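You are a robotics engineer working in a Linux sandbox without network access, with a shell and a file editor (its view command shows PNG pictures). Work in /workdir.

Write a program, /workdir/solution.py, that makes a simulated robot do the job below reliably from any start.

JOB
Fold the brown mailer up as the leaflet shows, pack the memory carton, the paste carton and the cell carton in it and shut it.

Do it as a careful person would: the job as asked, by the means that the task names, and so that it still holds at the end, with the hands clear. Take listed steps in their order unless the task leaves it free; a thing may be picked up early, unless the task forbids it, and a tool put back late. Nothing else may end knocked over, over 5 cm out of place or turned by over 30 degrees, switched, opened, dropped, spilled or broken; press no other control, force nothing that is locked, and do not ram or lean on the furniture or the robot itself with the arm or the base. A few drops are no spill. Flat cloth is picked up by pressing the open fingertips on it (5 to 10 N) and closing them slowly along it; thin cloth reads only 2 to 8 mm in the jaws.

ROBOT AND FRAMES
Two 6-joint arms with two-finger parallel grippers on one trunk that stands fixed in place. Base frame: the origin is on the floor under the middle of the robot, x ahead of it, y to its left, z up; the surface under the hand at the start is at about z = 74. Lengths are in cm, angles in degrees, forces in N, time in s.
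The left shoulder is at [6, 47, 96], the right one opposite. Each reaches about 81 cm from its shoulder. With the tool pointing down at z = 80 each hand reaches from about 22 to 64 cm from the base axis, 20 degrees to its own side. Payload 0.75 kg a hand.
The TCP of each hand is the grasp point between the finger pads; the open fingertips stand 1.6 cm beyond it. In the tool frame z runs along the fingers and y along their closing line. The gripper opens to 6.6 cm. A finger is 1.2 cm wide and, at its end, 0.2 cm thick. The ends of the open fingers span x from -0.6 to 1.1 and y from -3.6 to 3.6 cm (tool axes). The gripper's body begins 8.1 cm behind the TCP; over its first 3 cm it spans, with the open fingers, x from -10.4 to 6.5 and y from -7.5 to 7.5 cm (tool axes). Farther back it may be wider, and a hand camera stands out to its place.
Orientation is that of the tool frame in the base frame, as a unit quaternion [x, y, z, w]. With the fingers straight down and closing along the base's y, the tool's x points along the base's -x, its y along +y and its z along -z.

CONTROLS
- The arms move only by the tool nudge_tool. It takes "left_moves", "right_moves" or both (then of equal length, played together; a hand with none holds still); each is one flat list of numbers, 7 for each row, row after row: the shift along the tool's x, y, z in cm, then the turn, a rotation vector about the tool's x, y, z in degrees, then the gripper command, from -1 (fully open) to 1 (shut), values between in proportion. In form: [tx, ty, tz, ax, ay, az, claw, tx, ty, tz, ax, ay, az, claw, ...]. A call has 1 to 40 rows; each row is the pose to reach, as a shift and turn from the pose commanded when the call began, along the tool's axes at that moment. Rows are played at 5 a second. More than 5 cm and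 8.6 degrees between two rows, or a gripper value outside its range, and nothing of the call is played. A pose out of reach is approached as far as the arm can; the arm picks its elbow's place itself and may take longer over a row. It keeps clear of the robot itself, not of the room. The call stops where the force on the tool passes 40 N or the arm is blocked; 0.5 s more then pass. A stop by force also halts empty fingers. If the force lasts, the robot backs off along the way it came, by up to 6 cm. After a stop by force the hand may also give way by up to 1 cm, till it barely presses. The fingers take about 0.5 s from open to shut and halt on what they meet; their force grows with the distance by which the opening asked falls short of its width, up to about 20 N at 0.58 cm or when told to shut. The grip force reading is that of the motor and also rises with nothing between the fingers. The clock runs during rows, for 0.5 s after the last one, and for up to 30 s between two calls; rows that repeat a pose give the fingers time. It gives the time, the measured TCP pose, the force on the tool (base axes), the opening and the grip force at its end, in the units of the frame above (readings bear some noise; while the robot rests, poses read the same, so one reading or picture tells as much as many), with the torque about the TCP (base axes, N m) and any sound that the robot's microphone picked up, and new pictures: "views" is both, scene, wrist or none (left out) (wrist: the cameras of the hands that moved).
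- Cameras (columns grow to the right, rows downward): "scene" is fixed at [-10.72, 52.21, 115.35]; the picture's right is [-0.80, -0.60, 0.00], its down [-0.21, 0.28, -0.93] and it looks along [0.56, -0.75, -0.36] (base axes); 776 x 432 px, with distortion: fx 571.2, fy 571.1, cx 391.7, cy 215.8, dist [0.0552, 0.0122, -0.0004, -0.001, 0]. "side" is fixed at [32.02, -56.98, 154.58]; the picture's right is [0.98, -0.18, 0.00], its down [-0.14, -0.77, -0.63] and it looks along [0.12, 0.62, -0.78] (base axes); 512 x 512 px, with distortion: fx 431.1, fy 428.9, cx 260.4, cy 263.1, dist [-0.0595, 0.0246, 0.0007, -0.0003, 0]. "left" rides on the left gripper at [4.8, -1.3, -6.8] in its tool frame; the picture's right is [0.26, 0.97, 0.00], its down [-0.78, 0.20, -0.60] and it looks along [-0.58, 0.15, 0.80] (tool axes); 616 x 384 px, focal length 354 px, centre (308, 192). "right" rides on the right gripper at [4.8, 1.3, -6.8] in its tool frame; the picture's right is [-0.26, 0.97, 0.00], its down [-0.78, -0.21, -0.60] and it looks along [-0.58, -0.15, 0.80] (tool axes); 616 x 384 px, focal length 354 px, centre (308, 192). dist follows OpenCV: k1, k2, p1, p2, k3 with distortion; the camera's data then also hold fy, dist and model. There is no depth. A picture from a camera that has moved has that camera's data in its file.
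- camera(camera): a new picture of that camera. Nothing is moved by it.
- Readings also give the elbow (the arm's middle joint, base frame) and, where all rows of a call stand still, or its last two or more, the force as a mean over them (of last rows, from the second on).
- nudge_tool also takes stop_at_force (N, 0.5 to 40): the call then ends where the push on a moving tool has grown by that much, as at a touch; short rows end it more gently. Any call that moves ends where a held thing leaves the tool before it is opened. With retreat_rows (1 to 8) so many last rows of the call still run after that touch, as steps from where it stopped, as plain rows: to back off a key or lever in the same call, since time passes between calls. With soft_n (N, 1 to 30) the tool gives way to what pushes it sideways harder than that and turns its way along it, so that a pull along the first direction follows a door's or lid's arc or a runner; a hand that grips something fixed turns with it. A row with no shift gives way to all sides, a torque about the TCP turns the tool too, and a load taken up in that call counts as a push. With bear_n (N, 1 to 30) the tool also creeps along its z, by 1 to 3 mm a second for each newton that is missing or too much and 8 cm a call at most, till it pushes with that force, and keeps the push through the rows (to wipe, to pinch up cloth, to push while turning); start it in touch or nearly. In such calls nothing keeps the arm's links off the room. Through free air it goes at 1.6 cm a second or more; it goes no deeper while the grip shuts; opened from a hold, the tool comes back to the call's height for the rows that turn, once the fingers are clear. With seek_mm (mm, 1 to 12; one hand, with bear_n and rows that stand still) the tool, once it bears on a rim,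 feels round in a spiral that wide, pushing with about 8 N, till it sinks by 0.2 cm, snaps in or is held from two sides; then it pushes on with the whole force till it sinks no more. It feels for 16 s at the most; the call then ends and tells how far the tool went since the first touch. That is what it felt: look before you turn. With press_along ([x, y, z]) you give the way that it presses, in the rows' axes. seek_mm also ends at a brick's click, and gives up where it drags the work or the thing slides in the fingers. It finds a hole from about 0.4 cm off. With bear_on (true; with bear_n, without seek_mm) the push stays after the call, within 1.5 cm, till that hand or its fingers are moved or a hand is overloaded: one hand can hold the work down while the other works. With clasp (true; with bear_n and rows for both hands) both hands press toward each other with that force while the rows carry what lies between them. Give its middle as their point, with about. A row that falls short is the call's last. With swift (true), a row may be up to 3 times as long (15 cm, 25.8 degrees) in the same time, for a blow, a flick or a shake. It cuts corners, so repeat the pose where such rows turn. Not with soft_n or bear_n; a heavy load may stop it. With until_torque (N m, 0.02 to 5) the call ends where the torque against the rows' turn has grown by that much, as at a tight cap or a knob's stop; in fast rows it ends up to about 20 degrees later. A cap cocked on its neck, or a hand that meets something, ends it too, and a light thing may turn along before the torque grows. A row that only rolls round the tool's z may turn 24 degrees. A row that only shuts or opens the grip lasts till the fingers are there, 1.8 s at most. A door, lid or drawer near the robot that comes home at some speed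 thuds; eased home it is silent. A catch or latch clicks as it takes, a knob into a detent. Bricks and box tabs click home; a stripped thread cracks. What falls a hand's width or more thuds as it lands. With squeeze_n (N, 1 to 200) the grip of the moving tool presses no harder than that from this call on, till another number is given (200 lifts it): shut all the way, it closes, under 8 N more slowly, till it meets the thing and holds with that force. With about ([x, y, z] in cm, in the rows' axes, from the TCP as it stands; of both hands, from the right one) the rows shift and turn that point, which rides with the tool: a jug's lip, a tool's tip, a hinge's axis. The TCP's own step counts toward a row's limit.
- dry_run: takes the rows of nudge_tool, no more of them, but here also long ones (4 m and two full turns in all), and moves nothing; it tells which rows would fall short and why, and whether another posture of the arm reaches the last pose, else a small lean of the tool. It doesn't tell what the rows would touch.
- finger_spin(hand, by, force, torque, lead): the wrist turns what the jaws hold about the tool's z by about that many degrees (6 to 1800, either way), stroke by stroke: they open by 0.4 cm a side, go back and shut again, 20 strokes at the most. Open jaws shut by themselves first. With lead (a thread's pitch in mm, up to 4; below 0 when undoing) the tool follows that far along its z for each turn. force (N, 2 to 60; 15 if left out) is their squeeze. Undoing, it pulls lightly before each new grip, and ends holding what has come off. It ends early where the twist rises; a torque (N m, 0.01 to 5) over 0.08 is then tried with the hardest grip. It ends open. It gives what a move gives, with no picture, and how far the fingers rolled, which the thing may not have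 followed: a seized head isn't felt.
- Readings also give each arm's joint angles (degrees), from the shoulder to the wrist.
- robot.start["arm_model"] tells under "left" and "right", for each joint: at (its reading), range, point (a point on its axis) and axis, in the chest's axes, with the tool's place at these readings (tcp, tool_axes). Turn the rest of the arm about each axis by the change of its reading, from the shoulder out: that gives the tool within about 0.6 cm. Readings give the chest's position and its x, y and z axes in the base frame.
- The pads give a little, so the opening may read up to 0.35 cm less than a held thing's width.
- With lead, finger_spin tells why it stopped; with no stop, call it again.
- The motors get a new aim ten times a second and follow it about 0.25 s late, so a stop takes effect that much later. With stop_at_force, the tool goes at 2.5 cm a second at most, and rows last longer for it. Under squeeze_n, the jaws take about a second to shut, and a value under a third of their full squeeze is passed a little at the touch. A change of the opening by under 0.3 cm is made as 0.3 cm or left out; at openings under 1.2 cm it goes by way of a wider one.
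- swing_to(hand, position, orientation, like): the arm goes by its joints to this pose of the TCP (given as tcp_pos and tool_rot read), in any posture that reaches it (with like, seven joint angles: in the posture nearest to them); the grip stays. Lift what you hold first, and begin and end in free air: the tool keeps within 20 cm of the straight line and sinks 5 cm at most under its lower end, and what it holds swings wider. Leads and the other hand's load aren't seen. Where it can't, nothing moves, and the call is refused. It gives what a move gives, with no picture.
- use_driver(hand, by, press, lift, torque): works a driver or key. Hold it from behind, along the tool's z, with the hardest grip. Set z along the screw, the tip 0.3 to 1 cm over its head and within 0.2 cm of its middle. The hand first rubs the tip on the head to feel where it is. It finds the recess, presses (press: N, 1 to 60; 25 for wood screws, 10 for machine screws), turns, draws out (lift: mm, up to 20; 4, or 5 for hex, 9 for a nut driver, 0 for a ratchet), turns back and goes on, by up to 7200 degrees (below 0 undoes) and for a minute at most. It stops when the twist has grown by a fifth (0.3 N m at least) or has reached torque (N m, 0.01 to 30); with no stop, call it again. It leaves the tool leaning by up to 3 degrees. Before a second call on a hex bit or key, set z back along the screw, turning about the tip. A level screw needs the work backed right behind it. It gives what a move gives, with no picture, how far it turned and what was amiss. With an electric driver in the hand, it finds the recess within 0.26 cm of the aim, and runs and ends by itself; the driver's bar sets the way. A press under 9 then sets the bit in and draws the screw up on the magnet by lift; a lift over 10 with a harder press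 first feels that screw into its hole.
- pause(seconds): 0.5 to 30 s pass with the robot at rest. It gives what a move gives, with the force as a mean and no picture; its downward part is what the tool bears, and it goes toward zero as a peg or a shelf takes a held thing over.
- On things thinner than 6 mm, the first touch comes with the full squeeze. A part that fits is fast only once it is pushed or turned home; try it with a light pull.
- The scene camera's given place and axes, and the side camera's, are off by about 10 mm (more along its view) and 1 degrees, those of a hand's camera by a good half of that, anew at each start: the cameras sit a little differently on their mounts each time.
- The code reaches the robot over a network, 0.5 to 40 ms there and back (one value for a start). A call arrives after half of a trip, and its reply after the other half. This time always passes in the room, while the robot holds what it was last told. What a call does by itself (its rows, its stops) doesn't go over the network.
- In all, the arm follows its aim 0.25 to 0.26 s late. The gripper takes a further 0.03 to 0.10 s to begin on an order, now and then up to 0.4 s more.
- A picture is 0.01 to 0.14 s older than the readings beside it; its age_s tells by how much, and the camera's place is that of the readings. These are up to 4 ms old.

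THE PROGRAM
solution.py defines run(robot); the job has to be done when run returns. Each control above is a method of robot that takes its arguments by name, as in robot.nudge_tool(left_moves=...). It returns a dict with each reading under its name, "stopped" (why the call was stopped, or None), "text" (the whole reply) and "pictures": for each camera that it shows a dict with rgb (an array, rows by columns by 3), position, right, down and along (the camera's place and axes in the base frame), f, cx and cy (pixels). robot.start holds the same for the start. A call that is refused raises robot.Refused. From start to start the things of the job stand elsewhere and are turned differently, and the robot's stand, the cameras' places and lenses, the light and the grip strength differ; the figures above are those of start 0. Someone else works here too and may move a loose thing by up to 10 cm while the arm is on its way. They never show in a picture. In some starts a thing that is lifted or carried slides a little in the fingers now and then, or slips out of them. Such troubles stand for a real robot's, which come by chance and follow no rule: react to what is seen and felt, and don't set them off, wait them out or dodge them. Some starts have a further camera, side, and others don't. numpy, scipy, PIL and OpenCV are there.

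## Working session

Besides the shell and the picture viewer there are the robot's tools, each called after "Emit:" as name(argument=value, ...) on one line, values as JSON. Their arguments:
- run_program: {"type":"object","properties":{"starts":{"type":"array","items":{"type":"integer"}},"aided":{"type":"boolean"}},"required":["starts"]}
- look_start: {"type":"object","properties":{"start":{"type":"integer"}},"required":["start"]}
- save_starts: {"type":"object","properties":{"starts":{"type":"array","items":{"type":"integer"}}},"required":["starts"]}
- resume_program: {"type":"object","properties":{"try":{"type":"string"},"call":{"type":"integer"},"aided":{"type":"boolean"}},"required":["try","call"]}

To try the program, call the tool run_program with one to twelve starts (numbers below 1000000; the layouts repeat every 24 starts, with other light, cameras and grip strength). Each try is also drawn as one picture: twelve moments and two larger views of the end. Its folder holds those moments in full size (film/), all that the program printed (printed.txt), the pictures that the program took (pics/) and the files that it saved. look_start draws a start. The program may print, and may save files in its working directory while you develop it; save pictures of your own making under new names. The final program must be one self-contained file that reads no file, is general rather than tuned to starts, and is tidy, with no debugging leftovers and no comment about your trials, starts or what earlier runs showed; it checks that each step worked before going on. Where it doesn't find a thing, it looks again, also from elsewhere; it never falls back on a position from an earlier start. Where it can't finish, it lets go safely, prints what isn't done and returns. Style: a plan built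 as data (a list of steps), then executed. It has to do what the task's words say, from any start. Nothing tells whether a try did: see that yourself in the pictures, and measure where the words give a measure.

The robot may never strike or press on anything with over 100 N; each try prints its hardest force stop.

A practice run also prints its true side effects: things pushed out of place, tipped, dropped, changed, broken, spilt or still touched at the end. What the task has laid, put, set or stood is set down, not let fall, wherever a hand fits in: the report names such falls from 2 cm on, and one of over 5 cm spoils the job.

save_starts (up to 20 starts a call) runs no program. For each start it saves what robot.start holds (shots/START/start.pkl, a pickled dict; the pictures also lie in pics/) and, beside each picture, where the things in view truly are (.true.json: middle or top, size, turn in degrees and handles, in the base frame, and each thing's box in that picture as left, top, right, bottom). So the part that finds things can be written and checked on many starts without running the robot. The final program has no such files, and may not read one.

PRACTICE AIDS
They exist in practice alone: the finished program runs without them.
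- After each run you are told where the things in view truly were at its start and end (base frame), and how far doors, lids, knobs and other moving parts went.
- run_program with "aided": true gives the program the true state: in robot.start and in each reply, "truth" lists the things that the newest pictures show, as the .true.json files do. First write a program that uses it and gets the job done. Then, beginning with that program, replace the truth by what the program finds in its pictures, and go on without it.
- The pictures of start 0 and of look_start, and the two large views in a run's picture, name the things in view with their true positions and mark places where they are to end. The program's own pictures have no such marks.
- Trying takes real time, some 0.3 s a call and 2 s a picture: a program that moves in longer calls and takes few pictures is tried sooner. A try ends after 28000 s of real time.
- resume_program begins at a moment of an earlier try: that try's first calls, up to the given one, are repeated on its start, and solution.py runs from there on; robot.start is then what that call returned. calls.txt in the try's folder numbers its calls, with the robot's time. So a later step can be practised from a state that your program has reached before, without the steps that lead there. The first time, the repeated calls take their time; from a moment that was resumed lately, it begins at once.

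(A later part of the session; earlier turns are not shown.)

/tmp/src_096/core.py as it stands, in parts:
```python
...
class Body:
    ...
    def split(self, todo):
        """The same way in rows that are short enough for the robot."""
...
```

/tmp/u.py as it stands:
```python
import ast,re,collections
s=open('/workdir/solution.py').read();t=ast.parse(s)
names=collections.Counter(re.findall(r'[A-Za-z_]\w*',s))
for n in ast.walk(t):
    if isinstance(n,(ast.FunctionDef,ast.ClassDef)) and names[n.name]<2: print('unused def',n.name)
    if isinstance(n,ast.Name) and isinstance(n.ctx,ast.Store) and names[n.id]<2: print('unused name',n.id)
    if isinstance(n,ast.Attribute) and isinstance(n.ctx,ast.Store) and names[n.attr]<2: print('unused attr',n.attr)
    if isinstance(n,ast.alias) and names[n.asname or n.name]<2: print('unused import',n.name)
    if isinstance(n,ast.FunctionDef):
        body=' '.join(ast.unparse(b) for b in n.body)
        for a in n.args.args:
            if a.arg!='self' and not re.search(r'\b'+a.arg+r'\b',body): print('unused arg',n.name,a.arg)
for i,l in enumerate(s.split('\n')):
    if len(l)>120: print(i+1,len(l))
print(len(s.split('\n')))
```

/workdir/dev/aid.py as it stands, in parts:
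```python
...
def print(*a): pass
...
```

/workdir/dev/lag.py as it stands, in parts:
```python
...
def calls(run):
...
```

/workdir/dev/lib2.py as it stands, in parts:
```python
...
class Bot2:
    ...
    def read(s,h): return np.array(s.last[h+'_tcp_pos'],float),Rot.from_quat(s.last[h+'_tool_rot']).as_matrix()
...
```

View /workdir/runs/096_start357/film.png

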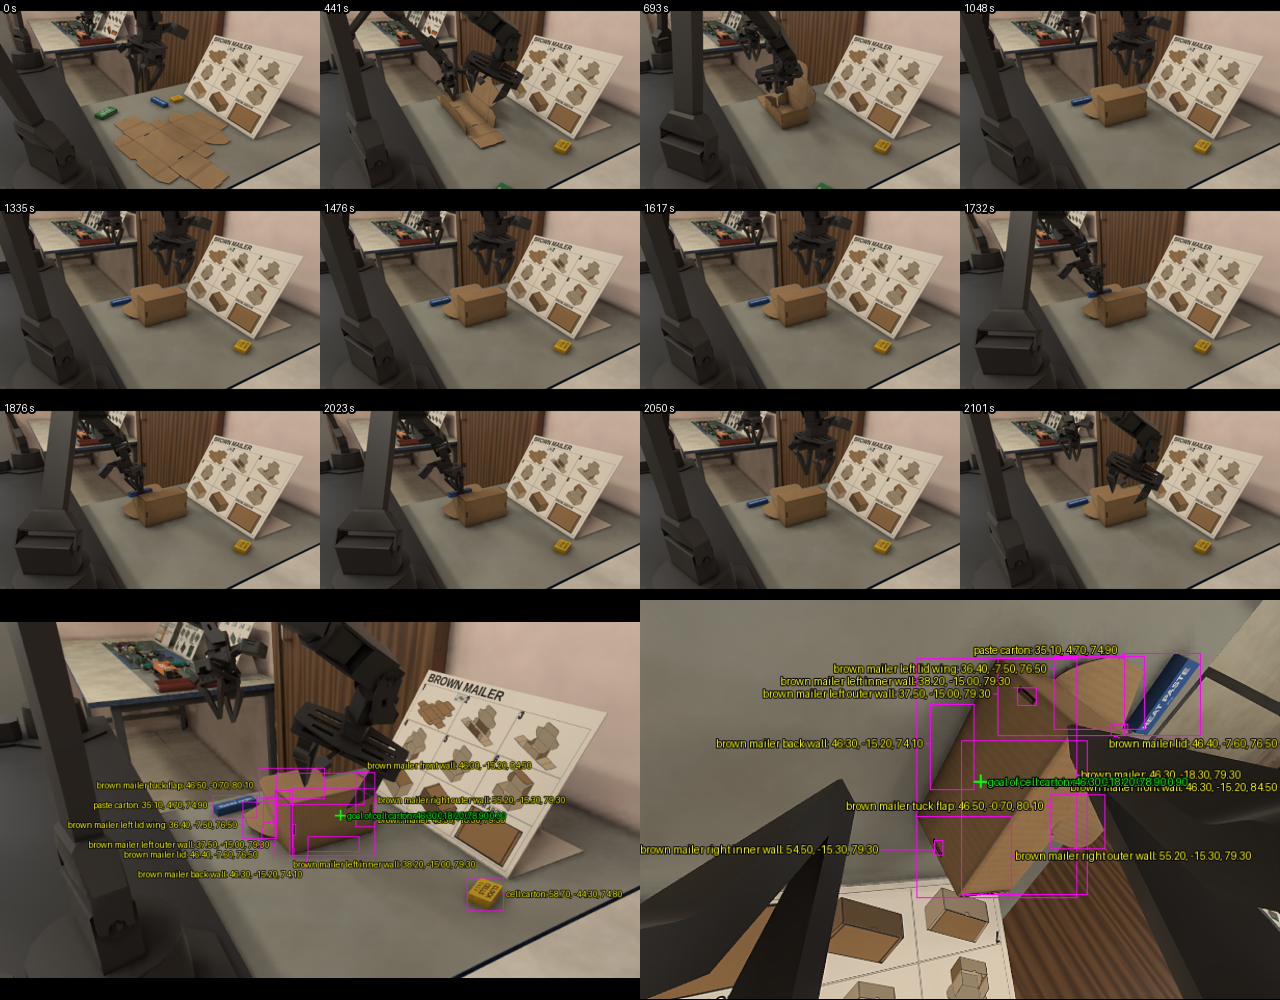

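View /tmp/m.png

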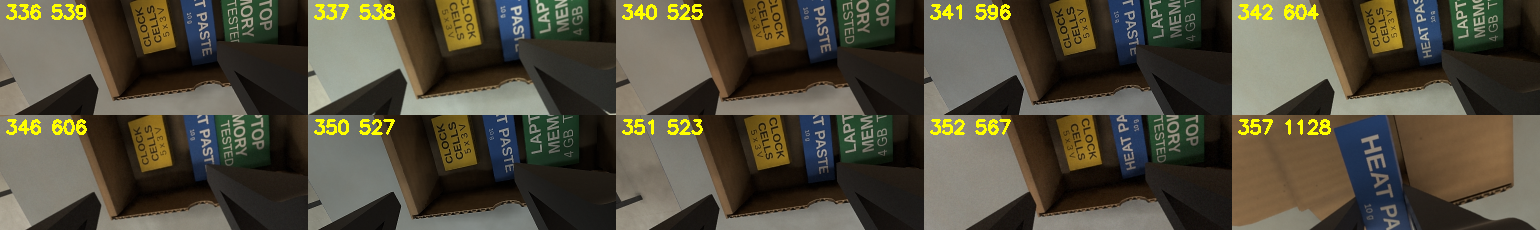

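```bash
cd /workdir && cat dev/inside.py; cat dev/pc.py; awk '{print}' runs/096_start357/calls.txt | head -3; grep -n "" runs/096_start357/calls.txt | awk 'NR>0' | cut -c1-140 | awk -F'[ ]+' '{print}' | sed -n '1,2p'; wc -l runs/096_start357/calls.txt; ls runs/096_start357/pics | grep -c png
```

```text
# inside.py glob : the right camera's last look into the packed box
import cv2,glob,sys,json,numpy as np
ims=[]
for run in sorted(glob.glob('/workdir/runs/'+sys.argv[1])):
    L=[l.split() for l in open(run+'/calls.txt') if l[0].isdigit()]
    calls=[int(l[0]) for l in L if 'camera' in l]
    fs=[f for f in sorted(glob.glob(run+'/pics/*.png')) if not f.split('/')[-1].startswith('000')]
    pauses=[int(l[0]) for l in L if 'pause' in l]
    best=None
    for c,f in zip(calls,fs):
        if f.endswith('right.png') and c<pauses[-4]:
            d=json.load(open(f[:-4]+'.json'))
            p=np.array(d['position']);a=np.array(d['along'])
            if p[2]<102 and abs(p[1]+8)<12 and p[0]<48 and a[2]<-0.8 and a[0]<0: best=(c,f)
    i=cv2.imread(best[1])[:230] if best else np.zeros((230,616,3),np.uint8); best=best or (0,0); i=cv2.resize(i,None,fx=.5,fy=.5,interpolation=cv2.INTER_AREA)
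    ims.append(cv2.putText(i,f"{run.split('start')[-1]} {best[0]}",(5,18),0,.6,(0,255,255),2))
while len(ims)%5: ims.append(np.zeros_like(ims[0]))
cv2.imwrite('/tmp/m.png',np.vstack([np.hstack(ims[i:i+5]) for i in range(0,len(ims),5)]))
# pc.py run cols scale call... : tile the pictures of camera calls of a pure run
import cv2,glob,sys,numpy as np
run=glob.glob('/workdir/runs/'+sys.argv[1])[0];cols=int(sys.argv[2]);sc=float(sys.argv[3])
calls=[int(l.split()[0]) for l in open(run+'/calls.txt') if 'camera' in l]
fs=[f for f in sorted(glob.glob(run+'/pics/*.png')) if not f.split('/')[-1].startswith('000')]
assert len(fs)==len(calls),(len(fs),len(calls))
M=dict(zip(calls,fs));ims=[]
for a in sys.argv[4:]:
    crop=None
    if '@' in a: a,c=a.split('@');crop=list(map(int,c.split(',')))
    for n in (range(int(a.split('-')[0]),int(a.split('-')[1])+1) if '-' in a else [int(a)]):
        if n in M:
            i=cv2.imread(M[n])
            if crop: i=i[crop[1]:crop[3],crop[0]:crop[2]]
            k=sc*616/i.shape[1] if i.shape[1]>=i.shape[0]*1.6 else sc*384/i.shape[0]
            i=cv2.resize(i,None,fx=k,fy=k,interpolation=cv2.INTER_CUBIC)
            ims.append(cv2.putText(i,f"{n} {M[n].split('_')[-1][:-4]}",(5,18),0,.6,(0,255,255),2))
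H=max(i.shape[0] for i in ims);W=max(i.shape[1] for i in ims);ims=[cv2.copyMakeBorder(i,0,H-i.shape[0],0,W-i.shape[1],0) for i in ims]
while len(ims)%cols: ims.append(np.zeros_like(ims[0]))
cv2.imwrite('/tmp/m.png',np.vstack([np.hstack(ims[i:i+cols]) for i in range(0,len(ims),cols)]))
1 0.8 s swing_to
2 1.5 s swing_to
3 5.0 s nudge_tool
1:1 0.8 s swing_to
2:2 1.5 s swing_to
1357 runs/096_start357/calls.txt
628
```

```bash
cd /workdir && awk '$2>640 && $2<900' runs/096_start357/calls.txt | awk '{printf "%s:%s:%s  ", $1,$2,substr($4,1,3)} END{print ""}'; ls runs/096_start357/film; python3 - <<'E'
import glob
run='/workdir/runs/096_start357'
L=[l.split() for l in open(run+'/calls.txt') if 'camera' in l]
fs=[f for f in sorted(glob.glob(run+'/pics/*.png')) if not f.split('/')[-1].startswith('000')]
print([(l[0],l[1],f.split('_')[-1][:-4]) for l,f in zip(L,fs) if 640<float(l[1])<900])
E
```

```text
328:641.3:nud  329:643.6:nud  330:645.2:nud  331:646.3:nud  332:647.4:nud  333:648.7:nud  334:650.6:nud  335:651.5:nud  336:652.8:nud  337:654.7:nud  338:657.8:nud  339:662.4:nud  340:662.4:cam  341:662.4:cam  342:662.4:cam  343:662.4:cam  344:670.1:nud  345:671.0:nud  346:673.1:nud  347:675.6:pau  348:677.5:nud  349:684.7:nud  350:684.7:cam  351:684.7:cam  352:684.8:cam  353:684.8:cam  354:688.1:nud  355:690.9:nud  356:693.4:nud  357:693.4:cam  358:693.4:cam  359:695.5:nud  360:697.0:nud  361:698.2:nud  362:698.2:cam  363:698.2:cam  364:698.2:cam  365:698.2:cam  366:700.8:nud  367:701.7:nud  368:703.4:nud  369:705.3:nud  370:709.0:nud  371:711.1:nud  372:713.5:nud  373:713.5:cam  374:713.5:cam  375:713.5:cam  376:713.5:cam  377:717.7:nud  378:719.0:nud  379:721.3:nud  380:722.8:nud  381:723.9:nud  382:725.0:nud  383:726.4:nud  384:728.3:nud  385:729.2:nud  386:730.5:nud  387:732.4:nud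  388:735.5:nud  389:739.2:nud  390:739.2:cam  391:739.3:cam  392:739.3:cam  393:739.3:cam  394:746.3:nud  395:747.2:nud  396:749.3:nud  397:751.8:pau  398:753.7:nud  399:760.4:nud  400:760.4:cam  401:760.5:cam  402:760.5:cam  403:760.5:cam  404:763.8:nud  405:766.6:nud  406:768.7:nud  407:771.2:nud  408:771.2:cam  409:772.4:nud  410:774.0:nud  411:775.7:nud  412:777.6:nud  413:783.5:nud  414:785.2:nud  415:785.2:cam  416:785.3:cam  417:785.3:cam  418:785.3:cam  419:787.4:nud  420:789.8:nud  421:790.5:nud  422:791.8:nud  423:793.2:nud  424:794.5:nud  425:796.8:nud  426:796.9:cam  427:796.9:cam  428:796.9:cam  429:797.7:cam  430:798.8:nud  431:803.7:nud  432:804.4:nud  433:807.1:nud  434:808.8:nud  435:811.1:nud  436:811.1:cam  437:812.4:nud  438:814.1:nud  439:818.5:nud  440:819.6:nud  441:820.8:nud  442:822.9:nud  443:822.9:cam  444:824.7:nud  445:826.4:nud  446:828.5:nud  447:837.0:nud  448:837.0:cam  449:838.3:nud  450:839.8:nud  451:841.5:nud  452:842.8:nud  453:844.3:nud  454:845.2:nud  455:846.5:nud  456:848.0:nud  457:849.3:nud  458:851.4:nud  459:851.4:cam  460:857.6:nud  461:859.3:nud  462:861.4:nud  463:866.5:nud  464:869.2:nud  465:869.2:cam  466:870.4:nud  467:871.9:nud  468:873.7:nud  469:875.6:nud  470:877.9:nud  471:877.9:cam  472:878.0:cam  473:878.1:cam  474:878.1:cam  475:880.4:pau  476:881.1:nud  477:882.8:nud  478:884.5:nud  479:885.8:nud  480:887.2:nud  481:888.5:nud  482:890.6:nud  483:892.6:nud  484:897.5:nud  485:899.8:nud  486:899.8:cam  487:899.8:cam  488:899.8:cam  489:899.9:cam  
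00_0s.png
01_441s.png
02_693s.png
03_1048s.png
04_1335s.png
05_1476s.png
06_1617s.png
07_1732s.png
08_1876s.png
09_2023s.png
10_2050s.png
11_2101s.png
[('340', '662.4', 'left'), ('341', '662.4', 'right'), ('342', '662.4', 'scene'), ('343', '662.4', 'right'), ('350', '684.7', 'side'), ('351', '684.7', 'side'), ('352', '684.8', 'scene'), ('353', '684.8', 'right'), ('357', '693.4', 'left'), ('358', '693.4', 'side'), ('362', '698.2', 'scene'), ('363', '698.2', 'right'), ('364', '698.2', 'left'), ('365', '698.2', 'side'), ('373', '713.5', 'left'), ('374', '713.5', 'left'), ('375', '713.5', 'right'), ('376', '713.5', 'left'), ('390', '739.2', 'right'), ('391', '739.3', 'left'), ('392', '739.3', 'right'), ('393', '739.3', 'left'), ('400', '760.4', 'right'), ('401', '760.5', 'right'), ('402', '760.5', 'left'), ('403', '760.5', 'right'), ('408', '771.2', 'left'), ('415', '785.2', 'right'), ('416', '785.3', 'right'), ('417', '785.3', 'right'), ('418', '785.3', 'scene'), ('426', '796.9', 'right'), ('427', '796.9', 'side'), ('428', '796.9', 'left'), ('429', '797.7', 'right'), ('436', '811.1', 'scene'), ('443', '822.9', 'right'), ('448', '837.0', 'left'), ('459', '851.4', 'side'), ('465', '869.2', 'scene'), ('471', '877.9', 'right'), ('472', '878.0', 'left'), ('473', '878.1', 'side'), ('474', '878.1', 'left'), ('486', '899.8', 'right'), ('487', '899.8', 'left'), ('488', '899.8', 'right'), ('489', '899.9', 'left')]
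```

```bash
cd /workdir && sed -i "s|sorted(glob.glob(run+'/pics/\*.png'))|sorted(glob.glob(run+'/pics/*.png'),key=lambda f:int(f.split('/')[-1].split('_')[0]))|" dev/pc.py dev/inside.py && ls runs/096_start357/pics | grep png | sort -n | sed -n '1,10p;$p' && python3 dev/pc.py '096_start357' 5 0.5 400-474
```

```text
000_left.png
000_right.png
000_scene.png
000_side.png
004_scene.png
005_right.png
006_left.png
007_side.png
009_left.png
010_right.png
1387_right.png
```

View /tmp/m.png

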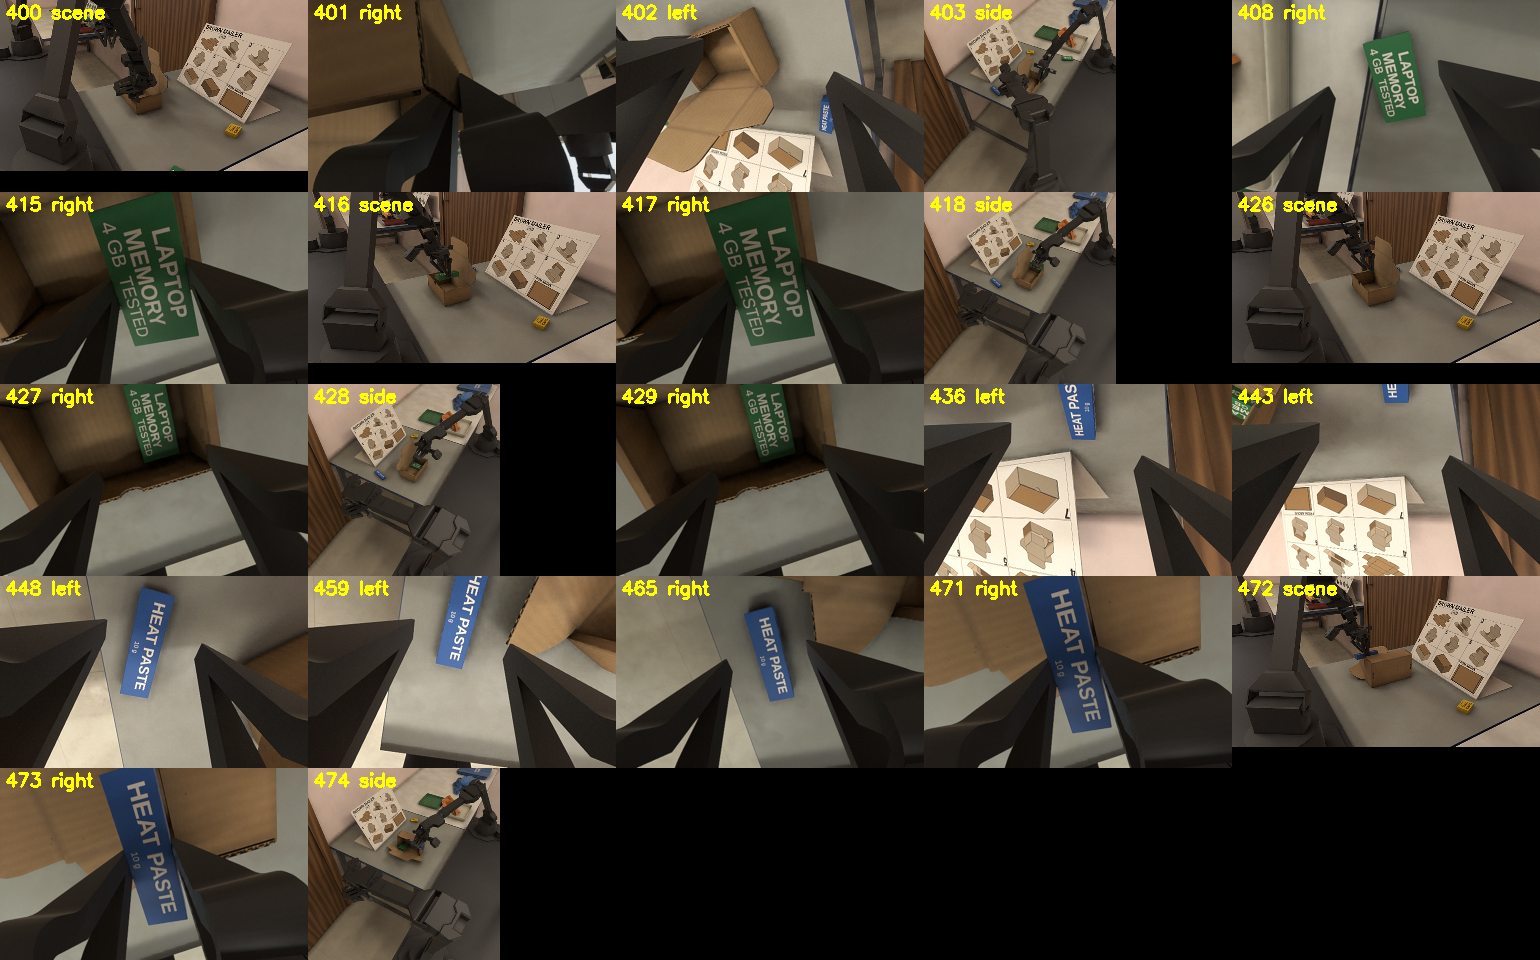

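```bash
cd /workdir && python3 dev/pc.py '096_start357' 2 1.0 443 448 459 465 && cp /tmp/m.png /tmp/tip357.png; python3 /tmp/u.py; grep -nE "open\(|pickle|truth|imwrite|\.save\(|start [0-9]|trial|debug" solution.py; wc -l solution.py; python3 -c "import ast;ast.parse(open('solution.py').read());print('parses')"; cmp solution.py runs/096_start352/solution.py && echo "identical to the tried program"; for s in 336 337 340 341 342 346 350 351 352; do echo "== $s ($(wc -l < runs/096_start$s/calls.txt) calls)"; cat runs/096_start$s/printed.txt; done
```

```text
unused def __getitem__
unused def __call__
2296
2295 solution.py
parses
identical to the tried program
== 336 (629 calls)
The mailer is folded, packed and shut.
== 337 (625 calls)
The mailer is folded, packed and shut.
== 340 (612 calls)
Trouble with 'move the cartons out of the way': the cell carton has been moved.
The mailer is folded, packed and shut.
== 341 (686 calls)
Trouble with 'move the cartons out of the way': the cell carton isn't between the fingers.
Trouble with 'move the cartons out of the way': the cell carton has been moved.
Trouble with 'pack the cartons': the memory carton isn't between the fingers.
The mailer is folded, packed and shut.
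== 342 (691 calls)
Trouble with 'pack the cartons': the paste carton isn't between the fingers.
Trouble with 'pack the cartons': the paste carton has been moved.
The mailer is folded, packed and shut.
== 346 (696 calls)
Trouble with 'move the cartons out of the way': the paste carton isn't between the fingers.
Trouble with 'move the cartons out of the way': the paste carton has been moved.
The mailer is folded, packed and shut.
== 350 (614 calls)
The mailer is folded, packed and shut.
== 351 (613 calls)
The mailer is folded, packed and shut.
== 352 (654 calls)
The mailer is folded, packed and shut.
```

View /tmp/tip357.png

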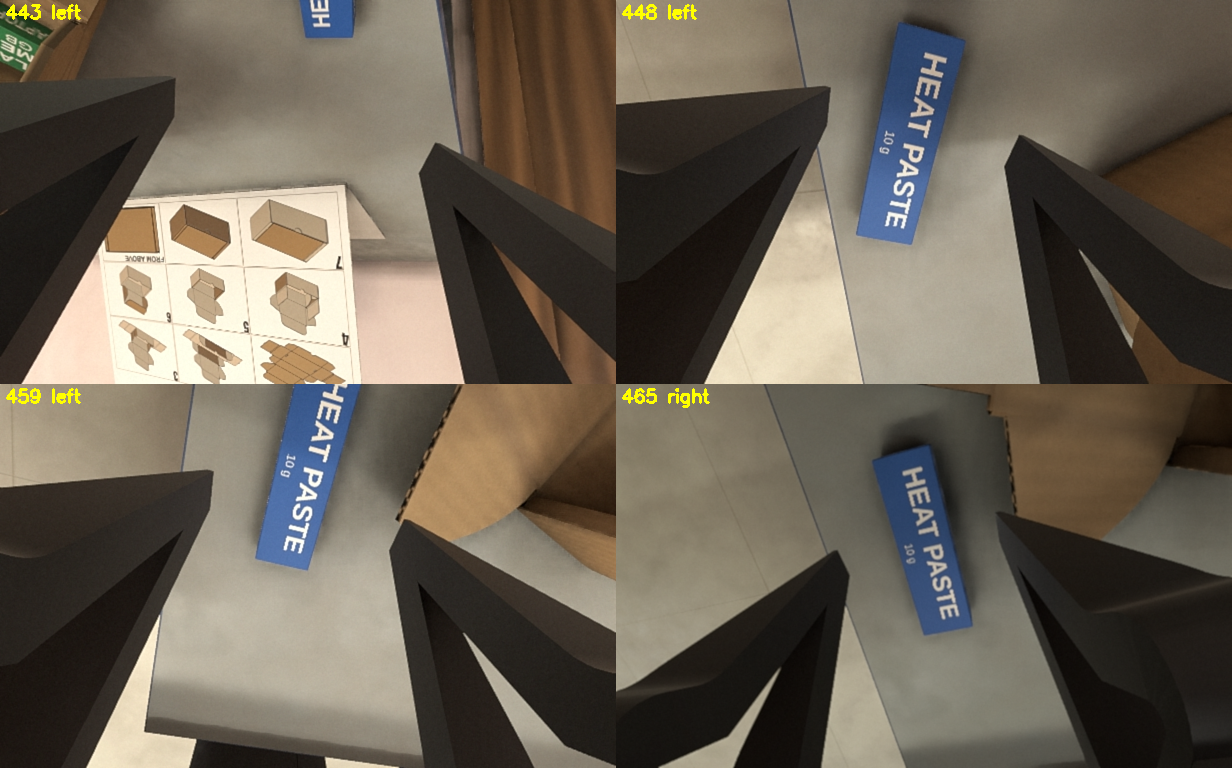

